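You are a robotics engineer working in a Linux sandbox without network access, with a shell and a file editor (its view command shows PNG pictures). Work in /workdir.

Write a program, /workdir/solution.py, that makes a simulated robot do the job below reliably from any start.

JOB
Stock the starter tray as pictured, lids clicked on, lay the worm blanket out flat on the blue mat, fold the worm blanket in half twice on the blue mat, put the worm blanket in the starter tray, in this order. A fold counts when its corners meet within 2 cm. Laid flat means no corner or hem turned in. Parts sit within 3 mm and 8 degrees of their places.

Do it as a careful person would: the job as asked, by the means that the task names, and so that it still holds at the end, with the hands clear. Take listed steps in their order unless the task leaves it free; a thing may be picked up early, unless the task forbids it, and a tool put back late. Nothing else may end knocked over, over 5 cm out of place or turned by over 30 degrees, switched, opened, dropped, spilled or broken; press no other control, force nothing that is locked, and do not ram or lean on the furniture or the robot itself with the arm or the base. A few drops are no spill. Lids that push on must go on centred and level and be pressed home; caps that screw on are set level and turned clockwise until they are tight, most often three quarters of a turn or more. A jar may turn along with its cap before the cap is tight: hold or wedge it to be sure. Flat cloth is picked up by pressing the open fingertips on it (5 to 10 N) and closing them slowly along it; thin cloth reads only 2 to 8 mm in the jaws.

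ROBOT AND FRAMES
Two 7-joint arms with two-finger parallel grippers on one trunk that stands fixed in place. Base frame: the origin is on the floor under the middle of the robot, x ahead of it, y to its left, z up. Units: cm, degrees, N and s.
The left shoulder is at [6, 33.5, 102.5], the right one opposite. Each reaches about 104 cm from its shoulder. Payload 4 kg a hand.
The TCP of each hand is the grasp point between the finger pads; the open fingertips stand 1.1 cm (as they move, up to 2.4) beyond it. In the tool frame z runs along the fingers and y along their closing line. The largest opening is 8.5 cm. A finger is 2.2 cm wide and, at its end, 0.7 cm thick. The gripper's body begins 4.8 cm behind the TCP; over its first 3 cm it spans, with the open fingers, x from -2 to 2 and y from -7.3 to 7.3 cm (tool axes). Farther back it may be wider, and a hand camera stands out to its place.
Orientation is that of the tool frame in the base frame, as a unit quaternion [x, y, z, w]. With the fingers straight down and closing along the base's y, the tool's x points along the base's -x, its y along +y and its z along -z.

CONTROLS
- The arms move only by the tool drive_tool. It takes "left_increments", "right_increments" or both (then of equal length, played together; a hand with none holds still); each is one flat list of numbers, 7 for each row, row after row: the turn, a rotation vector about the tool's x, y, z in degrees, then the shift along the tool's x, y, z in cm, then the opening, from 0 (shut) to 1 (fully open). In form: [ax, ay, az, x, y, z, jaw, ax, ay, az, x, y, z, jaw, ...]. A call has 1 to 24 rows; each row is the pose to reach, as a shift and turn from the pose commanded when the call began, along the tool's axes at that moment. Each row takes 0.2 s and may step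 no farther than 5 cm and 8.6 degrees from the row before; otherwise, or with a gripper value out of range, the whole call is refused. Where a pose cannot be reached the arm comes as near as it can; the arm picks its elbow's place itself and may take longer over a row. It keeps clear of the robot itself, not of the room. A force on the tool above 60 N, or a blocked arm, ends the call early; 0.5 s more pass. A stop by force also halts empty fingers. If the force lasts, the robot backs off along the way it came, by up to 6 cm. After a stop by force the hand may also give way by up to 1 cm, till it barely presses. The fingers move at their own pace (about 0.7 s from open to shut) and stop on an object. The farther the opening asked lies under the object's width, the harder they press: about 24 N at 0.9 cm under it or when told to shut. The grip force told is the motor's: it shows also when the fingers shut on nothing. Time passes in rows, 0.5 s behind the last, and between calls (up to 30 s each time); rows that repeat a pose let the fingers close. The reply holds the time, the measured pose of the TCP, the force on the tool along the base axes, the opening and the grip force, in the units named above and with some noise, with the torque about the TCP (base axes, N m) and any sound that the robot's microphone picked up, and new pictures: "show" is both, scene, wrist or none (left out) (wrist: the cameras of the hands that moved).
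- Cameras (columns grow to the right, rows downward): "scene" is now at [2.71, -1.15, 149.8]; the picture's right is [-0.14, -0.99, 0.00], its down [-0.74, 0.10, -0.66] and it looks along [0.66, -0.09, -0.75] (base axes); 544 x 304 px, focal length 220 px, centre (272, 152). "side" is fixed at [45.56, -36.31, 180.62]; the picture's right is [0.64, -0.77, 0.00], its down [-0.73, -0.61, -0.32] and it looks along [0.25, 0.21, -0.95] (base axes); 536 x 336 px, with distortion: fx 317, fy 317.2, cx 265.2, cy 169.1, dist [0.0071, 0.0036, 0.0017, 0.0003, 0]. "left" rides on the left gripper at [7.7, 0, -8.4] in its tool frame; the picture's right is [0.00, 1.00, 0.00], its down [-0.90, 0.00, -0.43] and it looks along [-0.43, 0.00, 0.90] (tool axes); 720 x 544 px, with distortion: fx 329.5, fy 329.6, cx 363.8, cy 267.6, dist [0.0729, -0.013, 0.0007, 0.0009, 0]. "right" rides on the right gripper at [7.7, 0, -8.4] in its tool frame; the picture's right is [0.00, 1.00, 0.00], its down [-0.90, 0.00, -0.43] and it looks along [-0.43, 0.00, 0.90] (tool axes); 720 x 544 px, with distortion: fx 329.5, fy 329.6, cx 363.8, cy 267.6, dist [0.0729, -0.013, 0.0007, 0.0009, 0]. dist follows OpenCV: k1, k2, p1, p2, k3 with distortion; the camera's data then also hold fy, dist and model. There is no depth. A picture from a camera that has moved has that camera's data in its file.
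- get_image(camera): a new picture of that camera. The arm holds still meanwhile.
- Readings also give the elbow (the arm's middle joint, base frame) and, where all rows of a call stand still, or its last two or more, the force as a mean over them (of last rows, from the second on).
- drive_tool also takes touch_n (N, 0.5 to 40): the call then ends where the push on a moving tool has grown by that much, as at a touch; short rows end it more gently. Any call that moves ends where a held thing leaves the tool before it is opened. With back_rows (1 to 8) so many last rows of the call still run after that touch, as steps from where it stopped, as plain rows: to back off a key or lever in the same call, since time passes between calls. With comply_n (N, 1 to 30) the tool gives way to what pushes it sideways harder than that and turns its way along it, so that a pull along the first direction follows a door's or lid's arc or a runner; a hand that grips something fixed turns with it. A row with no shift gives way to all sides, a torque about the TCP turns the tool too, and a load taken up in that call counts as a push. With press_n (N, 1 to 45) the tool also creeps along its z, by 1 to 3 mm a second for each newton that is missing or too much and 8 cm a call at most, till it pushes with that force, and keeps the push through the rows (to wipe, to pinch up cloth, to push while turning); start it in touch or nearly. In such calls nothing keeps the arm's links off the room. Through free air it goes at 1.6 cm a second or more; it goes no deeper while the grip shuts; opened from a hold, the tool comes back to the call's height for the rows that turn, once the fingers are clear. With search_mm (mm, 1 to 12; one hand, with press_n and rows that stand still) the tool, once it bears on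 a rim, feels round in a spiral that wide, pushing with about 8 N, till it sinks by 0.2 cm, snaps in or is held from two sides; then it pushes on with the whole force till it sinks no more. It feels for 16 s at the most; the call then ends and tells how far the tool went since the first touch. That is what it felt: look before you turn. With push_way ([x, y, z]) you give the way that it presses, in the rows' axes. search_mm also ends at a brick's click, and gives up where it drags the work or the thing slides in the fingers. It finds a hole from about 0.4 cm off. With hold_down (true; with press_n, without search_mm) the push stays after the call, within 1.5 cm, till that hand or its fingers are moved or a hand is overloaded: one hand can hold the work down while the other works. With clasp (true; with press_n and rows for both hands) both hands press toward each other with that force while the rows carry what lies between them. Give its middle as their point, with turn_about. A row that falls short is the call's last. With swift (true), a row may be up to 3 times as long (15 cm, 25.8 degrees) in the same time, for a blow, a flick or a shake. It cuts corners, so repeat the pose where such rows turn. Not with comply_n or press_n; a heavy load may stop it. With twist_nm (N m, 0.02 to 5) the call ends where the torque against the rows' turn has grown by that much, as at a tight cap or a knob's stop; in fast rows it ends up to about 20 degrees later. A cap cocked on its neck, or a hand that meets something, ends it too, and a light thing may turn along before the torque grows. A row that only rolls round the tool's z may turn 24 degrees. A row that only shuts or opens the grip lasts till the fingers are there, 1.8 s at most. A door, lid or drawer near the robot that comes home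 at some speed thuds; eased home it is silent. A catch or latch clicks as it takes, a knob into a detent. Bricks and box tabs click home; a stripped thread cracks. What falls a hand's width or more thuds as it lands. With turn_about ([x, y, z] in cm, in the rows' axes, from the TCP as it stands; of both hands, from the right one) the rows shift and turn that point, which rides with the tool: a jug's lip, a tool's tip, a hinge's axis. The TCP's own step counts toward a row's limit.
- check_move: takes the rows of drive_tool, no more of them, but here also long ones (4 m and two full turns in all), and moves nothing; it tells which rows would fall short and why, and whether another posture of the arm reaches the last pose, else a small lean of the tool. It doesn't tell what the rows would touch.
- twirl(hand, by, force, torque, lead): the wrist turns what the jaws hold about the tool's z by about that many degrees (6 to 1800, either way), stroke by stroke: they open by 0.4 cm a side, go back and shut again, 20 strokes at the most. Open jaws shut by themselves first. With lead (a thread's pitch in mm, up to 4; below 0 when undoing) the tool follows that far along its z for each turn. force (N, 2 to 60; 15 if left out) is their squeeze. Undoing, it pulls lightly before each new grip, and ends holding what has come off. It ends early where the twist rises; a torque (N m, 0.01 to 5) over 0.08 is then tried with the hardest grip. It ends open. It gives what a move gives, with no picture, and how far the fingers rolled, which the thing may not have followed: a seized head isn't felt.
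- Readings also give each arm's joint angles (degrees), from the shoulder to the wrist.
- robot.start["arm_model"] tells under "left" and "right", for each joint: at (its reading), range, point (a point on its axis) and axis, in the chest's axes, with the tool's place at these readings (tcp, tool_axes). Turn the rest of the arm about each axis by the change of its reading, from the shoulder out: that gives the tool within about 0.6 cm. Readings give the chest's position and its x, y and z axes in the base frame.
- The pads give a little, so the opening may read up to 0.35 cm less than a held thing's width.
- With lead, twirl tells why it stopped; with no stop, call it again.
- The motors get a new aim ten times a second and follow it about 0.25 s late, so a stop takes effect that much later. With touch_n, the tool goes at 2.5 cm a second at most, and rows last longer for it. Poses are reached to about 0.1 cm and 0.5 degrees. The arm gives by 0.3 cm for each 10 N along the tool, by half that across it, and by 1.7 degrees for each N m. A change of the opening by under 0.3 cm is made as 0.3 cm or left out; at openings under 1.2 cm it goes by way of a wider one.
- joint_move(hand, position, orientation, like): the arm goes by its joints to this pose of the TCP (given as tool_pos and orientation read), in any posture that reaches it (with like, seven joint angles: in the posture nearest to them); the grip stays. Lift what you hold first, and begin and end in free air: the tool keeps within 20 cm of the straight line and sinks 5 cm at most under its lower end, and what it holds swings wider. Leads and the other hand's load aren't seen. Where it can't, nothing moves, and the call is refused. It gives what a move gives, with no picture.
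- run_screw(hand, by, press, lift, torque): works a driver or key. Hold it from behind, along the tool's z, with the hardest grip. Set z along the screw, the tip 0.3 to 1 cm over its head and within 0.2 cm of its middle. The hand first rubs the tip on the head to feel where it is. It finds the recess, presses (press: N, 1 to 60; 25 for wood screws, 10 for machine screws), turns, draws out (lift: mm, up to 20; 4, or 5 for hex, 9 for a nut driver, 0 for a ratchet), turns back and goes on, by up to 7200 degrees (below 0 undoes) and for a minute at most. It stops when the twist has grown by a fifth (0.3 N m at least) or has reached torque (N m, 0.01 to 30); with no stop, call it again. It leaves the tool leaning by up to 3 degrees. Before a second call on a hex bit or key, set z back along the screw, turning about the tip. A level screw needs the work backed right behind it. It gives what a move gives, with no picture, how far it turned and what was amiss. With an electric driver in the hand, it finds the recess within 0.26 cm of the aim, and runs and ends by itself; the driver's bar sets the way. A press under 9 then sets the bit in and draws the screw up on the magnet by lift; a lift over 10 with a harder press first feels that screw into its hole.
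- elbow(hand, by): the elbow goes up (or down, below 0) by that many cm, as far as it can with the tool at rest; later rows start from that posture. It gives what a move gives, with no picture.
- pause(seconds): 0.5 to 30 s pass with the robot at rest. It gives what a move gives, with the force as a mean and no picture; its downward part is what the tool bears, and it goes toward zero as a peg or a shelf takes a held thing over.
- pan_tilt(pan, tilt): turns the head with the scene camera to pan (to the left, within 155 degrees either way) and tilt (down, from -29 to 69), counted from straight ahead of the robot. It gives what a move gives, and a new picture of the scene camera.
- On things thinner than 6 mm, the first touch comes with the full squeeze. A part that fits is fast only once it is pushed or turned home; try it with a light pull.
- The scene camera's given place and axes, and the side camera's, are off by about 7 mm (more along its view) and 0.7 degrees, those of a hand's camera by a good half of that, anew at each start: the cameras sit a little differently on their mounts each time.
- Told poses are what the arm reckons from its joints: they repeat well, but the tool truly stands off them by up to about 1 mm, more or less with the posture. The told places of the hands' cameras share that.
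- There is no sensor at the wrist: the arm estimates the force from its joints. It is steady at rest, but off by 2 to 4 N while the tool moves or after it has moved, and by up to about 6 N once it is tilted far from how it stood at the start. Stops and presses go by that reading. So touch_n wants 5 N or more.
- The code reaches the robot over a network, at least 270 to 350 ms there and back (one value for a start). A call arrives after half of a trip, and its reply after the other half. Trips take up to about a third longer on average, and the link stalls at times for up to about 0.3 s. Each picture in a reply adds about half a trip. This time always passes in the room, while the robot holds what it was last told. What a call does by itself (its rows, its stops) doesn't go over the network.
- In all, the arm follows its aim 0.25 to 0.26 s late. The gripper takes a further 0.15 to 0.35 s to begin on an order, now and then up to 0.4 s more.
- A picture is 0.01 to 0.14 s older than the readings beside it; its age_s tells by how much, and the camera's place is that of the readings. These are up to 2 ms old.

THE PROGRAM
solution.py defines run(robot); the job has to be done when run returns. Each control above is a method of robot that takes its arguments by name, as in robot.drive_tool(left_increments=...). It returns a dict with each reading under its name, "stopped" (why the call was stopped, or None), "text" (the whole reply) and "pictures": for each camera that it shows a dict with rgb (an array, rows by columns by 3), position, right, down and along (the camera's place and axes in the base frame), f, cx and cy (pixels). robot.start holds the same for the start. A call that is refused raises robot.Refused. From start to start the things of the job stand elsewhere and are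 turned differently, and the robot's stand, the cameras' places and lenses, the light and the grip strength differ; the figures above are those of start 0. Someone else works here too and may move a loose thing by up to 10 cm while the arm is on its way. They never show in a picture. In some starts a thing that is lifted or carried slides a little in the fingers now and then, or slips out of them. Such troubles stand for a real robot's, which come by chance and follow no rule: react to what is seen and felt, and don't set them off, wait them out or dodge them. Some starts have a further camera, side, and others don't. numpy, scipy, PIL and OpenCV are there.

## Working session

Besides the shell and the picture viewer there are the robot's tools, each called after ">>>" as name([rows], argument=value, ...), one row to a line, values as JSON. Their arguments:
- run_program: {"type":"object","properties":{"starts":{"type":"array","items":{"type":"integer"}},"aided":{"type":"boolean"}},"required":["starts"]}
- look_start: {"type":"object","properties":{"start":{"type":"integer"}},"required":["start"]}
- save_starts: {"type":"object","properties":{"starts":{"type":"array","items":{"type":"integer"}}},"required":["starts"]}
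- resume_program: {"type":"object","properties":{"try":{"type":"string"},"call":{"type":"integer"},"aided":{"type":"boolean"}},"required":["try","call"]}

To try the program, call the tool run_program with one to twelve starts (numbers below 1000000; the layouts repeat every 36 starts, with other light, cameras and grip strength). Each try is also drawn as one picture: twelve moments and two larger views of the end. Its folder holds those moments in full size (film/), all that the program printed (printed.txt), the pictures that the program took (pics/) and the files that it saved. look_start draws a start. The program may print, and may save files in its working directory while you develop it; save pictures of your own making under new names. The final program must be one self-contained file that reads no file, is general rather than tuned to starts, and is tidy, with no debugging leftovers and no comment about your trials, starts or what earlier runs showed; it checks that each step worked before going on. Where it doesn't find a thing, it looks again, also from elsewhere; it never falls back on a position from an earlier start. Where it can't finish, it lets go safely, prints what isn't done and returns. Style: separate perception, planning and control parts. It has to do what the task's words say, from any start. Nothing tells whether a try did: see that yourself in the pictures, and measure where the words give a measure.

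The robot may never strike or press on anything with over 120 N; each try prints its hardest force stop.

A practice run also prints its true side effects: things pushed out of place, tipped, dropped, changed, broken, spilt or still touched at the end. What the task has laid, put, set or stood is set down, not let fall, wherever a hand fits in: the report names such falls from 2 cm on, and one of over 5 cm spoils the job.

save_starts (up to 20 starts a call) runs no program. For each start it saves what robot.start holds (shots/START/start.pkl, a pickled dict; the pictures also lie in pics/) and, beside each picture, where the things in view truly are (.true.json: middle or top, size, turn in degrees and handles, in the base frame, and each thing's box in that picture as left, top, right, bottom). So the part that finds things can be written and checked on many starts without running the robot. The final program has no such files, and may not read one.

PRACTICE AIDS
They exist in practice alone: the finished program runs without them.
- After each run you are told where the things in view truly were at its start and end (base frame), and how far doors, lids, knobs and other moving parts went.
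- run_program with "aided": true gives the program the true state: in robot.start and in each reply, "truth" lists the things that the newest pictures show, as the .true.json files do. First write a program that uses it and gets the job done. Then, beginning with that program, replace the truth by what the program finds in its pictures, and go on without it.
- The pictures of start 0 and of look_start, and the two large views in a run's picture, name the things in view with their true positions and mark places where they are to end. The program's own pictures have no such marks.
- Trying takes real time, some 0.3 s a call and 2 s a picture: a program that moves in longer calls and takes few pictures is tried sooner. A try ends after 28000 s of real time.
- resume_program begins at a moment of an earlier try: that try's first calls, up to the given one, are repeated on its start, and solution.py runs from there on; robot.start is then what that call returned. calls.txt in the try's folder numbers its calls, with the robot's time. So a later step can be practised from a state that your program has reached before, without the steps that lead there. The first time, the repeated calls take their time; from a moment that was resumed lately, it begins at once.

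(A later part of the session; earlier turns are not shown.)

View /workdir/v/a.png

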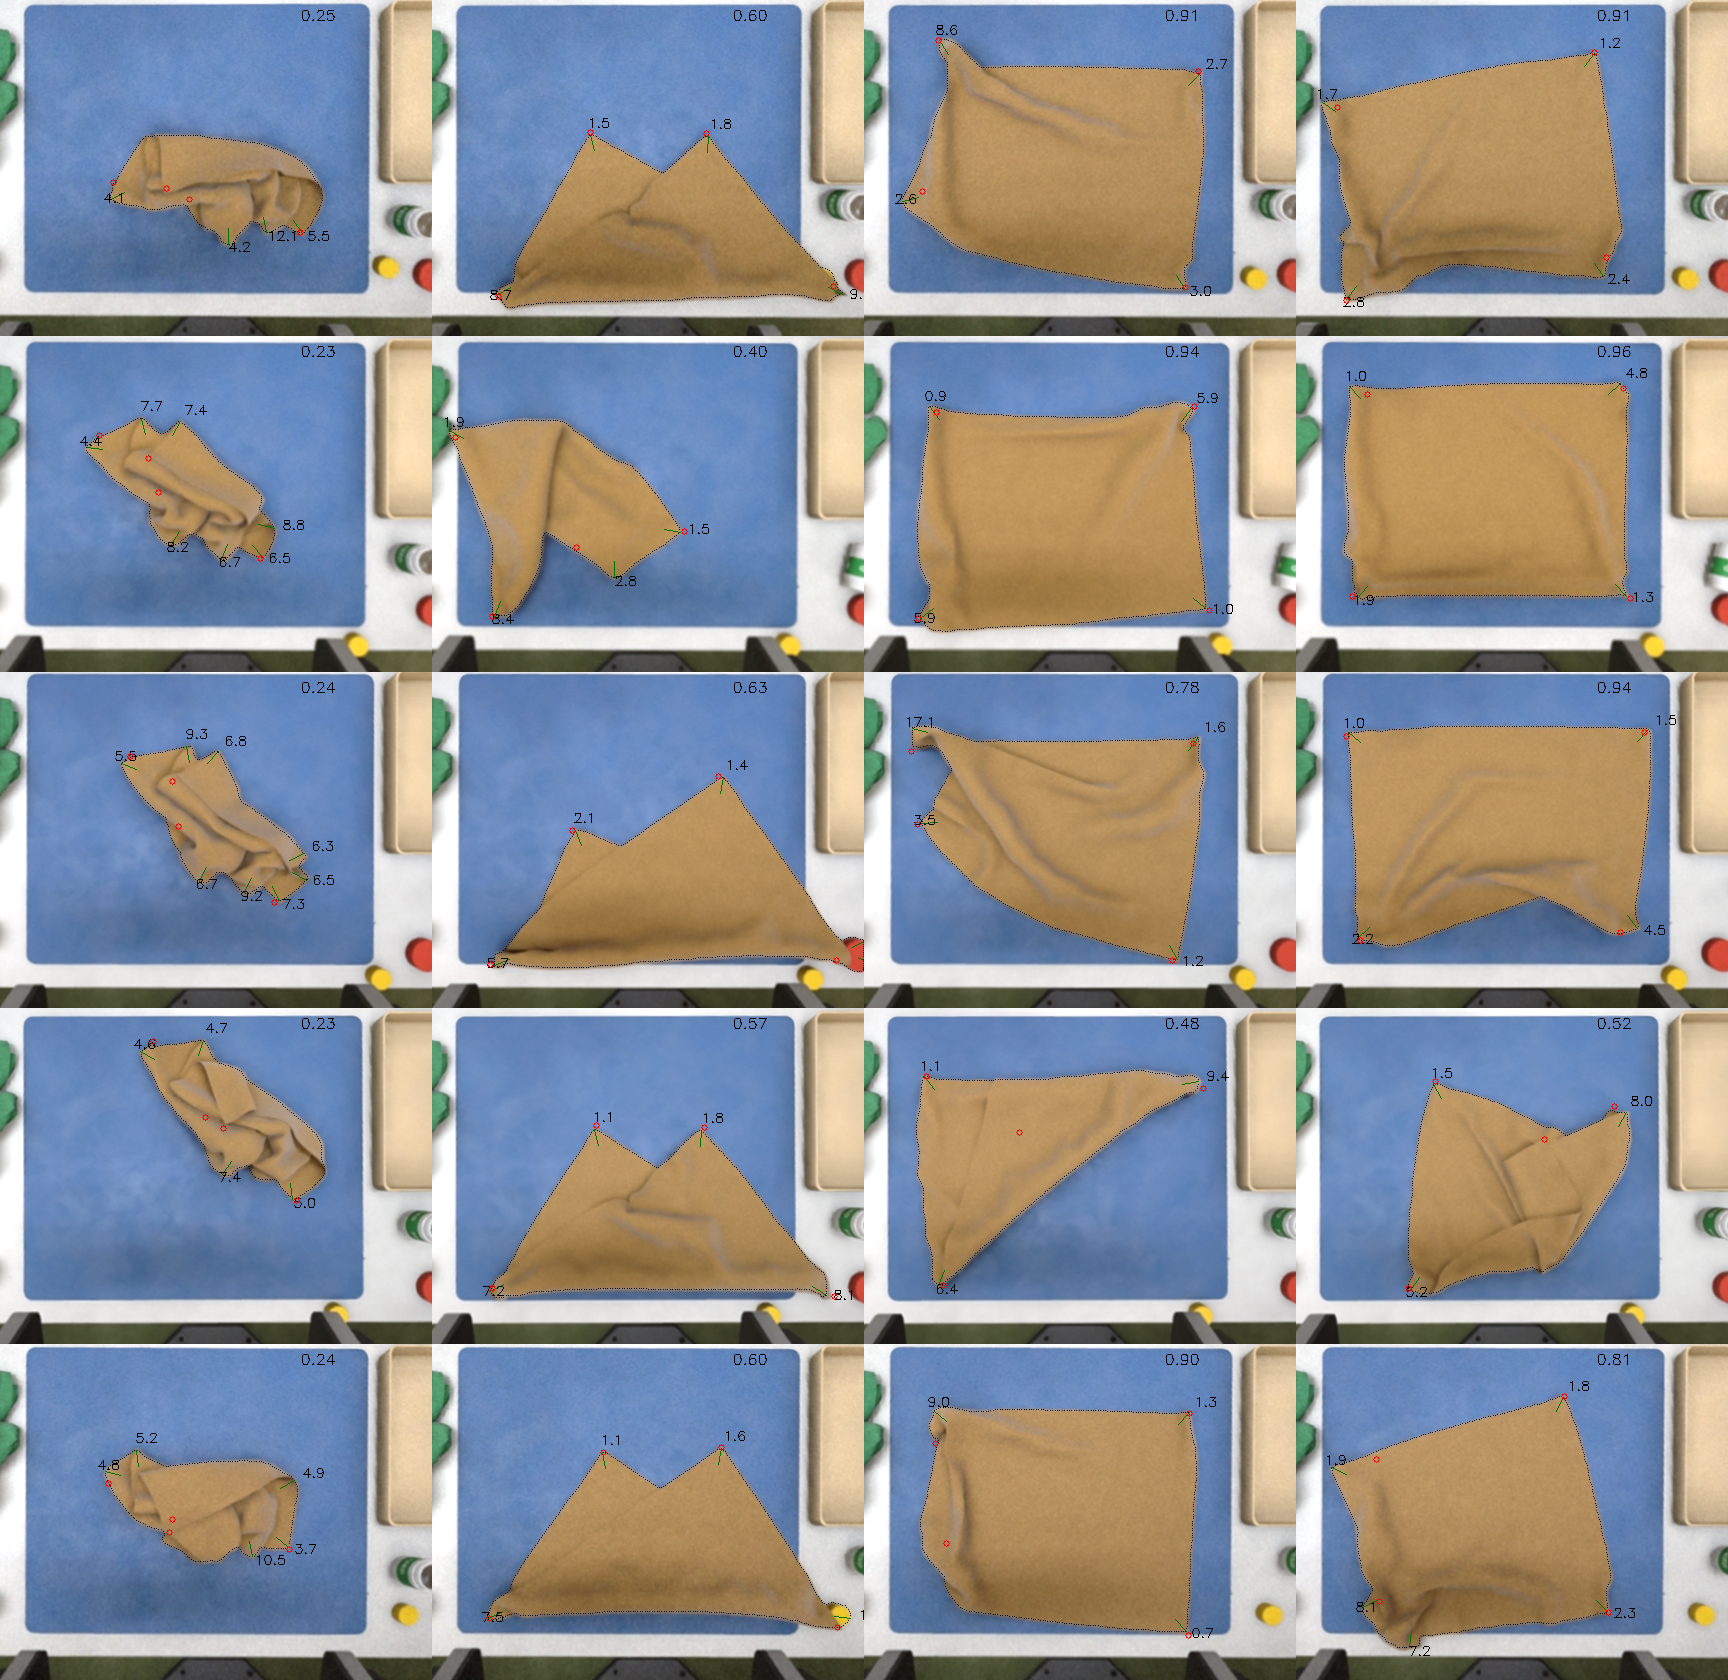

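```bash
cd /workdir && wc -l src/* dev/* exp/* && cat src/00_head.py src/10_camera.py
```

```text
   71 src/00_head.py
   85 src/10_camera.py
  172 src/20_parts.py
  186 src/30_cloth.py
  105 src/40_plan.py
   93 src/50_control.py
  178 src/60_stock.py
    3 dev/build.sh
   21 dev/data.py
    6 dev/load.py
    1 dev/mount9.pkl
   51 dev/trace.py
   15 exp/e1.py
   20 exp/e2.py
   20 exp/e3.py
   20 exp/e4.py
   39 exp/e5.py
    8 exp/e6.py
   75 exp/e7.py
  124 exp/flat1.py
  103 exp/lib0.py
  166 exp/lib1.py
   12 exp/q1.py
    8 exp/s1.py
 1582 total
"""Stock the starter tray, then lay out, fold twice and pack the worm blanket.

Parts of this file: geometry, perception (pictures in, places out), planning (places in,
poses out), control (poses in, robot calls out) and the job's steps.
Units are cm, degrees and N; places are in the robot's base frame.
"""
from dataclasses import dataclass, replace
from itertools import combinations, product

import cv2
import numpy as np
from scipy.ndimage import map_coordinates
from scipy.optimize import least_squares
from scipy.spatial.transform import Rotation

# ======================================================================== geometry

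UP = np.array([0.0, 0.0, 1.0])
HANDS = ("left", "right")
SIDE = {"left": 1, "right": -1}
OTHER = {"left": "right", "right": "left"}


def unit(v):
    v = np.asarray(v, float)
    return v / np.maximum(np.linalg.norm(v, axis=-1, keepdims=True), 1e-9)


def dist(a, b):
    return np.linalg.norm(np.asarray(a, float) - np.asarray(b, float), axis=-1)


def heading(v):
    return np.degrees(np.arctan2(v[1], v[0]))


def way(angle):
    return np.array([np.cos(np.radians(angle)), np.sin(np.radians(angle))])


def wrap(angle, period=360):
    return (angle + period / 2) % period - period / 2


def square(v):
    """v turned a quarter to the left."""
    return np.array([-v[1], v[0]])


def cross2(a, b):
    return a[..., 0] * b[..., 1] - a[..., 1] * b[..., 0]


def xyz(p, z):
    """The point, or the points, p at height z."""
    p = np.asarray(p, float)
    return np.concatenate([p[..., :2], np.full(p.shape[:-1] + (1,), z, float)], axis=-1)


def turn(axis, angle):
    return Rotation.from_rotvec(np.radians(angle) * unit(axis)).as_matrix()


def ramp(x, low, high):
    """0 at low, 1 at high, linear in between."""
    return np.clip((x - low) / (high - low), 0, 1)


def grid(xs, ys):
    return np.stack(np.meshgrid(xs, ys, indexing="ij"), axis=-1)

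# ======================================================================== perception: pictures

# Hue window and least saturation of each paint, in a picture balanced on the white table.
PAINTS = {"red": (-18, 16, 0.40), "yellow": (39, 70, 0.48), "green": (95, 170, 0.25),
          "blue": (195, 235, 0.25), "brown": (5, 36, 0.38)}


class View:
    """One picture with the camera that took it."""

    def __init__(self, picture, mount=None, cast=None):
        self.raw = np.asarray(picture["rgb"], np.float32)
        self.told_place = np.array(picture["position"], float)
        self.told_axes = np.array([picture[k] for k in ("right", "down", "along")], float).T
        self.focal = np.array([picture["f"], picture.get("fy", picture["f"])])
        self.centre = np.array([picture["cx"], picture["cy"]])
        self.lens = np.array(picture.get("dist", np.zeros(5)), float)
        self.remount(np.zeros(6) if mount is None else mount)
        unclipped = self.raw[self.raw.max(axis=2) < 252]
        least = unclipped.min(axis=1)
        low, high = np.percentile(least, [94, 99])
        white = np.median(unclipped[(least >= low) & (least <= high)], axis=0)
        self.cast = white / white.mean() if cast is None else cast
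        self.rgb = cv2.GaussianBlur(self.raw / (self.cast * white.mean()).astype(np.float32), (0, 0), 0.7)
        self.hsv = cv2.cvtColor(self.rgb, cv2.COLOR_RGB2HSV)
        self._paints = {}

    def remount(self, mount):
        """Apply the camera's true seat: a shift (cm) and a turn (degrees) in its own axes."""
        self.place = self.told_place + self.told_axes @ mount[:3]
        self.axes = self.told_axes @ Rotation.from_rotvec(np.radians(mount[3:])).as_matrix()

    def project(self, points):
        q = (np.asarray(points, float) - self.place) @ self.axes
        depth = np.maximum(q[..., 2], 0.1)
        x, y = q[..., 0] / depth, q[..., 1] / depth
        r = np.minimum(x * x + y * y, 3)
        k1, k2, p1, p2, k3 = self.lens
        gain = 1 + r * (k1 + r * (k2 + r * k3))
        bent = np.stack([x * gain + 2 * p1 * x * y + p2 * (r + 2 * x * x),
                         y * gain + p1 * (r + 2 * y * y) + 2 * p2 * x * y], axis=-1)
        return bent * self.focal + self.centre

    def sample(self, image, uv):
        """The image at the pixel places uv; zero outside the picture."""
        at = [uv[..., 1], uv[..., 0]]
        if image.ndim == 2:
            return map_coordinates(image, at, order=1)
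        return np.stack([map_coordinates(image[..., k], at, order=1) for k in range(3)], axis=-1)

    def shows(self, uv, margin=3):
        size = np.array(self.raw.shape[1::-1])
        return ((uv >= margin) & (uv < size - margin)).all(axis=-1)

    def paint(self, name):
        """How much each pixel looks like that paint, from 0 to 1."""
        if name not in self._paints:
            hue, saturation, value = np.moveaxis(self.hsv, -1, 0)
            if name == "white":
                like = ramp(saturation, 0.36, 0.22)
            else:
                low, high, least = PAINTS[name]
                off = np.abs(wrap(hue - (low + high) / 2)) - (high - low) / 2
                like = ramp(off, 3, -3) * ramp(saturation, least - 0.06, least + 0.06) * ramp(value, 0.06, 0.12)
            self._paints[name] = like.astype(np.float32)
        return self._paints[name]

    def contrast(self, uv, normal, reach=1.2):
        """Colour difference across the pixel places uv, along their normals."""
        a, b = (np.sqrt(self.sample(self.rgb, uv + s * reach * normal) + 0.02) for s in (1, -1))
        return dist(a, b) * self.shows(uv)

    def edges(self, uv, normal, span):
        """The sharpest colour step within span pixels of each place; also its strength."""
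        steps = np.arange(-span, span + 0.01, 0.2)
        line = uv[:, None] + normal[:, None] * steps[:, None]
        a, b = (self.sample(self.rgb, line + s * 0.7 * normal[:, None]) for s in (1, -1))
        slope = dist(a, b)
        peak = np.zeros_like(slope, bool)
        peak[:, 1:-1] = (slope[:, 1:-1] >= slope[:, :-2]) & (slope[:, 1:-1] > slope[:, 2:])
        merit = slope * peak * np.exp(-0.5 * (steps / (0.6 * span)) ** 2)
        best = merit.argmax(axis=1)
        rows = np.arange(len(uv))
        return line[rows, best], (slope * peak)[rows, best] * self.shows(uv, span + 2)
```

```bash
cd /workdir && cat src/20_parts.py
```

```text
# ======================================================================== perception: round parts

ANGLES = np.linspace(0, 2 * np.pi, 48, endpoint=False)
CIRCLE = np.stack([np.cos(ANGLES), np.sin(ANGLES), 0 * ANGLES], axis=-1)
TANGENT = np.cross(UP, CIRCLE)


@dataclass(frozen=True)
class Shape:
    """A round thing. Radii and heights count from the middle of its foot."""
    name: str
    radius: float
    height: float
    faces: tuple    # (r0, z0, r1, z1, paint) going up the outside; paint None is the thing's own colour
    rims: tuple     # (r, z) of edges that show from above, unless a higher one hides them
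    bands: tuple    # (r, z) of edges that show on the side facing the camera


RING = Shape("ring", 2.26, 1.35, ((2.2, 1.35, 1.94, 1.35, None),), ((2.26, 1.35), (1.88, 1.35)), ())
JAR = Shape("jar", 1.8, 5.5,
            ((1.8, 0.3, 1.8, 1.4, "white"), (1.8, 1.85, 1.8, 3.5, None), (1.8, 3.9, 1.8, 4.5, "white"),
             (1.55, 4.7, 1.55, 5.4, "white"), (1.4, 5.5, 0.3, 5.5, "white")),
            ((1.42, 5.47), (1.78, 4.52)), ((1.8, 1.68), (1.8, 3.68)))
BOTTLE = Shape("bottle", 1.8, 8.5,
               ((1.8, 1.9, 1.8, 3.6, None), (1.8, 4.1, 1.8, 5.9, "brown"), (1.7, 6.2, 1.0, 7.2, "brown")),
               ((0.75, 8.5), (1.8, 6.0)), ((1.81, 1.75), (1.81, 3.85)))
LID = Shape("lid", 1.95, 1.4, ((1.95, 0.3, 1.95, 1.3, None), (1.8, 1.35, 0.3, 1.35, None)),
            ((1.92, 1.33),), ((1.95, 0.05),))
CAP = Shape("cap", 1.25, 1.6, ((1.25, 0.3, 1.25, 1.5, None), (1.1, 1.55, 0.2, 1.55, None)),
            ((1.22, 1.52),), ((1.25, 0.05),))

# Each ring takes the container of its own colour, and that takes its matching lid.
KIT = {"green": (JAR, LID), "blue": (JAR, LID), "red": (JAR, LID), "yellow": (BOTTLE, CAP)}
TRAY_FLOOR = 0.35       # above the table
TRAY_WALL = 3.0
RING_PITCH = 5.1


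def outline(view, shape, feet, axes=np.eye(3), every=1):
    """Edge points of a shape standing at each of feet, their picture normals, and which of them show."""
    feet = np.asarray(feet, float)[..., None, :]
    spokes, tangents = CIRCLE[::every] @ axes.T, TANGENT[::every] @ axes.T
    points, normals, shown = [], [], []
    for r, z in shape.rims + shape.bands:
        p = feet + r * spokes + z * axes[:, 2]
        step = view.project(p + 0.05 * tangents) - view.project(p)
        sight = unit(view.place - p)
        clear = ((sight * spokes).sum(axis=-1) > 0.12) | ((r, z) in shape.rims)
        for wide, high in shape.rims:
            if high > z:
                passing = p + sight * ((high - z) / (sight @ axes[:, 2]))[..., None]
                clear &= dist(passing, feet + high * axes[:, 2]) > wide + 0.08
        points.append(p)
        normals.append(unit(step[..., ::-1] * [1, -1]))
        shown.append(clear)
    return np.concatenate(points, -2), np.concatenate(normals, -2), np.concatenate(shown, -1)


def edge_score(view, shape, feet, axes=np.eye(3), every=1):
    """How well the picture's edges follow the shape's, from 0 to 1."""
    points, normals, shown = outline(view, shape, feet, axes, every)
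    contrast = view.contrast(view.project(points), normals)
    return (contrast / (contrast + 0.06) * shown).sum(axis=-1) / shown.sum(axis=-1)


def paint_score(view, shape, colour, feet, axes=np.eye(3)):
    """How well the picture's colours agree with the shape's, from 0 to 1."""
    feet = np.asarray(feet, float)[..., None, :]
    spokes = CIRCLE[::3] @ axes.T
    sums = {}
    for r0, z0, r1, z1, paint in shape.faces:
        normal = unit((z1 - z0) * spokes + (r0 - r1) * axes[:, 2])
        for t in (0.15, 0.85):
            p = feet + (r0 + t * (r1 - r0)) * spokes + (z0 + t * (z1 - z0)) * axes[:, 2]
            weight = np.maximum((unit(view.place - p) * normal).sum(axis=-1), 0)
            like = view.sample(view.paint(paint or colour), view.project(p))
            hit, total = sums.get(paint, (0, 0))
            sums[paint] = hit + (like * weight).sum(axis=-1), total + weight.sum(axis=-1)
    return np.prod([hit / (total + 0.3) for hit, total in sums.values()], axis=0)


def match(view, shape, colour, feet, axes=np.eye(3)):
    return paint_score(view, shape, colour, feet, axes) * edge_score(view, shape, feet, axes, every=2)


def box(centre, reach, step):
    """Grid points round centre; reach gives the half extent along each axis."""
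    spans = [np.arange(-r, r + 1e-6, step) for r in reach]
    return np.asarray(centre, float) + np.array(list(product(*spans)))


def best_of(score, places):
    values = score(places)
    return places[values.argmax()], values.max()


def sweep(view, shape, colour, z, region):
    """Best match anywhere in region (x0, x1, y0, y1) for a shape with its foot at z: (foot, score)."""
    feet = xyz(grid(np.arange(*region[:2], 0.25), np.arange(*region[2:], 0.25)).reshape(-1, 2), z)
    r0, z0, r1, z1, _ = next(face for face in shape.faces if face[4] is None)
    toward = unit(xyz(view.place - feet, 0))
    probe = view.project(feet + (r0 + r1) / 2 * toward + (z0 + z1) / 2 * UP)
    feet = feet[view.sample(view.paint(colour), probe) > 0.4]
    if not len(feet):
        return None, 0.0
    values = np.concatenate([match(view, shape, colour, part) for part in np.array_split(feet, len(feet) // 3000 + 1)])
    return best_of(lambda p: match(view, shape, colour, p), box(feet[values.argmax()], (0.3, 0.3, 0), 0.1))


def edge_marks(view, shape, foot, axes=np.eye(3), span=2.2):
    """Picture edges near the shape's: (points from the foot in its axes, pixels found, normals, share found)."""
    points, normals, shown = outline(view, shape, foot, axes)
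    pixels, strength = view.edges(view.project(points[shown]), normals[shown], span)
    good = strength > 0.025
    return (points[shown][good] - foot) @ axes, pixels[good], normals[shown][good], good.mean()


def misfit(view, marks, foot, axes=np.eye(3)):
    points, pixels, normals, _ = marks
    return ((view.project(foot + points @ axes.T) - pixels) * normals).sum(axis=-1)


def pin_down(view, shape, guess, reach=1.0):
    """Exact foot of an upright shape near guess, at the same height, and the share of its edges seen."""
    foot, _ = best_of(lambda p: edge_score(view, shape, p, every=2), box(guess, (reach, reach, 0), 0.07))
    for span in (2.6, 2.0):
        marks = edge_marks(view, shape, foot, span=span)
        if marks[3] < 0.3:
            return foot, 0.0
        fit = least_squares(lambda p: misfit(view, marks, xyz(p, foot[2])), foot[:2], loss="soft_l1", f_scale=0.4)
        foot = xyz(fit.x, foot[2])
    return foot, marks[3] * np.mean(np.abs(fit.fun) < 1.0)


def find_rings(view, z, region):
    """Feet of the four rings, by colour; None unless they stand in an even row."""
    rings = {}
    for colour in KIT:
        rings[colour], score = sweep(view, RING, colour, z, region)
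        if score < 0.2:
            return None
    gaps = sorted(dist(a, b) for a, b in combinations(rings.values(), 2))
    return rings if np.allclose(gaps, RING_PITCH * np.array([1, 1, 1, 2, 2, 3]), rtol=0.1) else None


def seat_camera(views, rings):
    """From pictures of the empty rings taken from several sides: the camera's seat and the rings' feet."""
    start = np.array(list(rings.values()))
    seen = []
    for view, (i, colour) in product(views, enumerate(rings)):
        def score(p):
            return match(view, RING, colour, p)
        foot, _ = best_of(score, box(start[i], (1.8, 1.8, 0), 0.15))
        ray = unit(foot + RING.height * UP - view.place)
        foot, quality = best_of(score, np.concatenate([box(foot + k * ray, (0.12, 0.12, 0), 0.06)
                                                       for k in np.arange(-2, 2.1, 0.25)]))
        if quality > 0.35:
            seen.append((view, i, edge_marks(view, RING, foot)))
    if len({id(view) for view, _, _ in seen}) < 3:
        return None

    def residuals(x):
        for view in views:
            view.remount(x[:6])
        feet = xyz(x[7:].reshape(-1, 2), x[6])
        return np.concatenate([misfit(view, marks, feet[i]) for view, i, marks in seen] + [2 * x[:6]])

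    fit = least_squares(residuals, np.r_[np.zeros(6), start[0, 2], start[:, :2].ravel()], loss="soft_l1", f_scale=0.4)
    if np.median(np.abs(fit.fun)) > 0.45:
        return None
    return fit.x[:6], dict(zip(rings, xyz(fit.x[7:].reshape(-1, 2), fit.x[6])))
```

```bash
cd /workdir && cat src/30_cloth.py src/40_plan.py
```

```text
# ======================================================================== perception: mat and blanket

CELL = 0.1                  # of the charts, which show the table from straight above
MAT_THICK = 0.2
LONG, SHORT = 36.3, 26.2    # the blanket's hems


@dataclass
class Mat:
    centre: np.ndarray
    half: np.ndarray        # half its depth and half its width
    angle: float
    z: float

    @property
    def axes(self):
        return np.array([way(self.angle), square(way(self.angle))])

    def at(self, ahead, left):
        return self.centre + np.array([ahead, left]) @ self.axes

    def margin(self, p):
        """How far inside the mat's border p lies."""
        return (self.half - np.abs((p[..., :2] - self.centre) @ self.axes.T)).min(axis=-1)

    def border(self):
        """Points along the straight parts of the border, and the outward ways there."""
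        runs = np.linspace(-0.88, 0.88, 30)
        sides = [(s, t, s, 0) for s in (1, -1) for t in runs] + [(t, s, 0, s) for s in (1, -1) for t in runs]
        sides = np.array(sides)
        return xyz(self.centre + (sides[:, :2] * self.half) @ self.axes, self.z), xyz(sides[:, 2:] @ self.axes, 0)


def chart_places(low, high):
    return grid(np.arange(low[0], high[0], CELL), np.arange(low[1], high[1], CELL))


def patches(mask, places):
    """Outlines of the patches of a chart, the largest first."""
    mask = cv2.morphologyEx(mask.astype(np.uint8), cv2.MORPH_OPEN, np.ones((3, 3)))
    contours = sorted(cv2.findContours(mask, cv2.RETR_EXTERNAL, cv2.CHAIN_APPROX_NONE)[0], key=cv2.contourArea)
    return [places[c[:, 0, 1], c[:, 0, 0]] for c in reversed(contours)]


def area(polygon):
    """Positive for a polygon that runs counterclockwise."""
    return cross2(polygon, np.roll(polygon, -1, axis=0)).sum() / 2


def find_mat(view, z, region):
    places = chart_places(region[::2], region[1::2])
    blue = view.sample(view.paint("blue"), view.project(xyz(places, z))) > 0.5
    large = [patch for patch in patches(blue, places) if abs(area(patch)) > 60]
    if not large:
        return None
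    centre, size, angle = cv2.minAreaRect(np.concatenate(large).astype(np.float32))
    if min(size) < SHORT or max(size) < LONG:
        return None
    size = size if abs(wrap(angle, 180)) <= 45 else size[::-1]
    return Mat(np.array(centre), np.array(size) / 2, wrap(angle, 90), z)


def seat_on_mat(mat, seated, unseated):
    """From the mat's border as a seated camera and another one see it: the exact mat, and the other's seat."""
    def unpack(x):
        for view in unseated:
            view.remount(x[:6])
        return Mat(x[6:8], x[8:10], x[10], mat.z)

    def marks_of(view, points, outward, span):
        uv = view.project(points)
        normals = unit(view.project(points + 0.1 * outward) - uv)
        pixels, strength = view.edges(uv, normals, span)
        inside, outside = (pixels + s * 3 * normals for s in (-1, 1))
        good = ((strength > 0.04) & (view.sample(view.paint("blue"), inside) > 0.5)
                & (view.sample(view.paint("white"), outside) > 0.5) & (view.sample(view.hsv[..., 2], outside) > 0.45))
        return view, good, pixels[good], normals[good]

    def residuals(x):
        points = unpack(x).border()[0]
        return np.concatenate([((view.project(points[good]) - pixels) * normals).sum(axis=-1)
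                               for view, good, pixels, normals in marks] + [2 * x[:6]])

    x = np.r_[np.zeros(6), mat.centre, mat.half, mat.angle]
    for span in (12, 4):
        marks = [marks_of(view, *unpack(x).border(), span) for view in seated + unseated]
        fit = least_squares(residuals, x, loss="soft_l1", f_scale=0.5)
        x = fit.x
    if min(good.sum() for _, good, _, _ in marks) < 25 or np.median(np.abs(fit.fun)) > 0.6:
        return None
    return unpack(x), x[:6]


def blanket_chart(view, mat, places, z):
    """Where the picture shows the blanket's warm colour; the blue mat allows a lower threshold."""
    red, green, blue = np.moveaxis(view.sample(view.rgb, view.project(xyz(places, z))) + 0.01, -1, 0)
    warmth = cv2.GaussianBlur(np.log(red / blue), (0, 0), 0.8)
    return (warmth > np.where(mat.margin(places) > 0.3, 0.14, 0.3)) & (red > 0.98 * green)


def find_blanket(view, mat, tray):
    """The blanket's outline, leaving out the tray, whose corners are given; None if there is none."""
    z = mat.z + 0.25
    places = chart_places(mat.centre - mat.half - (3, 12), mat.centre + mat.half + (3, 8))
    mask = blanket_chart(view, mat, places, z).astype(np.uint8)
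    rim = xyz(tray, mat.z + TRAY_WALL) - view.place
    shade = np.concatenate([tray, (view.place + rim * (z - view.place[2]) / rim[:, 2:])[:, :2]])
    shade = shade + 0.7 * unit(shade - shade.mean(axis=0))
    cv2.fillConvexPoly(mask, cv2.convexHull(np.round((shade - places[0, 0])[:, ::-1] / CELL).astype(np.int32)), 0)
    found = patches(mask, places)
    return Outline(found[0]) if found and abs(area(found[0])) > 60 else None


def find_tip(view, mat, corner, reach=2.2):
    """The outermost point of the blanket near a corner, from close by; None if no corner is there."""
    places = chart_places(corner.place - 4, corner.place + 4)
    found = patches(blanket_chart(view, mat, places, mat.z + 0.3), places)
    if not found:
        return None
    out = (corner.place - found[0]) @ corner.inward - 0.25 * np.abs(cross2(found[0] - corner.place, corner.inward))
    tip = found[0][out > out.max() - 0.2].mean(axis=0) - 0.1 * corner.inward
    return tip if dist(tip, corner.place) < reach else None


@dataclass
class Corner:
    place: np.ndarray
    inward: np.ndarray      # halfway between its two edges
    flaw: float             # 0 for a sharp right angle with straight edges
    index: int              # along the outline


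class Outline:
    """The blanket from above: points running counterclockwise, one CELL apart."""

    def __init__(self, contour):
        ring = cv2.approxPolyDP(contour.astype(np.float32), 0.9 * CELL, True)[:, 0].astype(float)
        ring = ring if area(ring) > 0 else ring[::-1]
        ring = np.concatenate([ring, ring[:1]])
        run = np.r_[0, np.cumsum(dist(ring[1:], ring[:-1]))]
        steps = np.arange(0, run[-1], CELL)
        self.points = np.stack([np.interp(steps, run, ring[:, k]) for k in (0, 1)], axis=-1)
        self.cover = area(self.points) / (LONG * SHORT)
        self.centre = self.points.mean(axis=0)

    def stretch(self, start, stop):
        """The points from one index to another, counterclockwise."""
        count = len(self.points)
        return self.points[np.arange(start, start + (stop - start) % count + 1) % count]

    def corner(self, index):
        place = self.points[index]
        edges, feet, wobble = [], [], 0
        for part in (self.stretch(index + 8, index + 55), self.stretch(index - 55, index - 8)):
            foot = part.mean(axis=0)
            edge = np.linalg.svd(part - foot, full_matrices=False)[2][0]
            edges.append(edge * np.sign(edge @ (foot - place)))
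            feet.append(foot)
            wobble = max(wobble, np.abs(cross2(part - foot, edge)).max())
        inward = unit(square(edges[0]) - square(edges[1]) + edges[0] + edges[1])
        blunt = max(cross2(edges[0], place - feet[0]), 0) + max(cross2(place - feet[1], edges[1]), 0)
        angle = (heading(edges[1]) - heading(edges[0])) % 360
        return Corner(place, inward, abs(angle - 90) / 15 + wobble / 0.25 + blunt / 0.3, index)

    def corners(self):
        """All that sticks out at less than 130 degrees, in order along the outline."""
        back, on = (np.roll(self.points, k, axis=0) - self.points for k in (25, -25))
        angles = np.degrees(np.arctan2(cross2(on, back), (on * back).sum(axis=-1))) % 360
        kept = []
        for index in np.argsort(angles):
            if angles[index] < 130 and all(dist(self.points[index], self.points[k]) > 3 for k in kept):
                kept.append(index)
        return [self.corner(index) for index in sorted(kept)]

    def farthest(self, place):
        return self.corner(dist(self.points, place).argmax())

    def bulge(self, a, b):
        """How far the outline strays from the straight line between two corners."""
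        return np.abs(cross2(self.stretch(a.index, b.index) - a.place, unit(b.place - a.place))).max()

    def frame(self):
        """The four corners of a blanket that lies about square, counterclockwise."""
        angle = cv2.minAreaRect(self.points.astype(np.float32))[2]
        found = [self.corner((self.points @ way(angle + 45 + 90 * k)).argmax()) for k in range(4)]
        return [replace(corner, inward=-way(angle + 45 + 90 * k)) for k, corner in enumerate(found)]
# ======================================================================== planning: the arms

SHOULDER = {"left": np.array([6, 33.5, 102.5]), "right": np.array([6, -33.5, 102.5])}
WRIST_BACK = 31.0       # from the TCP to the middle of the wrist
EASY_REACH = 70.0       # from the shoulder to the middle of the wrist
FULL_OPEN = 8.5
TIP = 2.4               # shut fingertips beyond the TCP
REST = {"left": (52, 32, 104), "right": (52, -22, 104)}
REST_JOINTS = [0, 15, 0, 95, 0, 55, 0]


def hand_axes(yaw, pitch):
    """Tool axes with the fingers down, leaning by pitch toward the heading yaw, the camera on that side."""
    return Rotation.from_euler("ZYX", [yaw, -pitch, 180], degrees=True).as_matrix()


def tip_length(opening):
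    """How far the fingertips stand beyond the TCP."""
    return np.interp(opening, [0, 2, 4, 5, 6, 7, 8.5], [2.4, 2.38, 2.2, 2.03, 1.82, 1.55, 1.1])


def radial(hand, p):
    return heading(np.asarray(p)[:2] - SHOULDER[hand][:2])


def stretch(hand, tcp, axes):
    return dist(tcp - WRIST_BACK * axes[:, 2], SHOULDER[hand])


def least_pitch(hand, tcp, yaw, at_least):
    """The most upright lean at this heading with which the hand reaches tcp easily."""
    for pitch in range(at_least, 61):
        if stretch(hand, tcp, hand_axes(yaw, pitch)) <= EASY_REACH:
            break
    return pitch


# ======================================================================== planning: the kit

@dataclass
class Grip:
    yaw: float
    pitch: float
    offset: np.ndarray      # TCP from the part's foot, for yaw 0
    opening: float

    @property
    def axes(self):
        return hand_axes(self.yaw, self.pitch)

    def tcp(self, foot):
        return foot + turn(UP, self.yaw) @ self.offset


def finger_hull(opening):
    """Points on the outside of the fingers and their linkage, in tool axes."""
    sections = ((0, 0.7, 1.1), (1.5, 1.1, 1.1), (3, 1.5, 1.3), (4.5, 2.4, 1.4), (6, 3.2, 1.8), (7.5, 3.4, 2.0))
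    return np.array([(x, side * y, tip_length(opening) - back)
                     for back, thick, half in sections for x in (-half, 0, half)
                     for y in (opening / 2, opening / 2 + thick) for side in (1, -1)])


def posts(rings, table):
    """The tray's walls as a row of thin posts: (foot, radius, height)."""
    return [(xyz(p, table), 0.2, TRAY_WALL) for a, b in zip(*(np.roll(tray_corners(rings), k, 0) for k in (0, 1)))
            for p in np.linspace(a, b, 30)]


def tray_frame(rings):
    """Middle of the row of rings, the way along the row and the way from it into the big bay."""
    feet = np.array(list(rings.values()))[:, :2]
    middle = feet.mean(axis=0)
    along = np.linalg.svd(feet - middle)[2][0]
    along = along * np.sign(along[0])
    return middle, along, np.array([-along[1], along[0]])


def tray_corners(rings):
    middle, along, inward = tray_frame(rings)
    return np.array([middle + a * along + b * inward for a, b in ((-10.75, -3.2), (10.75, -3.2), (10.75, 29.8), (-10.75, 29.8))])


def plan_grip(shape, foot, ring, obstacles):
    """A grip that keeps clear of the obstacles and still reaches the ring with the part upright."""
    pitch = least_pitch("right", ring + 15 * UP, 0, 15)
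    lowest = {JAR: 2.9, BOTTLE: 3.9}.get(shape, 0.3)
    tips = np.array([0.25, 0, lowest + 1.1 * np.sin(np.radians(pitch))])
    offset = tips - tip_length(2 * shape.radius) * hand_axes(0, pitch)[:, 2]
    opening = 2 * shape.radius + 1.4

    def merit(grip):
        hull = grip.tcp(foot) + finger_hull(opening) @ grip.axes.T
        room = min([1.2] + [np.maximum(dist(hull[:, :2], p[:2]) - r, hull[:, 2] - p[2] - h).min() for p, r, h in obstacles])
        too_far = max(stretch("right", grip.tcp(foot) + 8 * UP, grip.axes) - EASY_REACH, 0)
        return room - too_far - 0.003 * abs(grip.yaw - radial("right", foot))

    return max((Grip(yaw, pitch, offset, opening) for yaw in range(-90, 101, 5)), key=merit)


def carry_height(a, b, obstacles):
    """Height at which a foot carried from a to b passes over the obstacles."""
    path = np.linspace(a[:2], b[:2], 40)
    tops = [p[2] + h for p, r, h in obstacles if dist(path, p[:2]).min() < r + 4.0]
    return max(tops + [a[2], b[2]]) + 1.2
```

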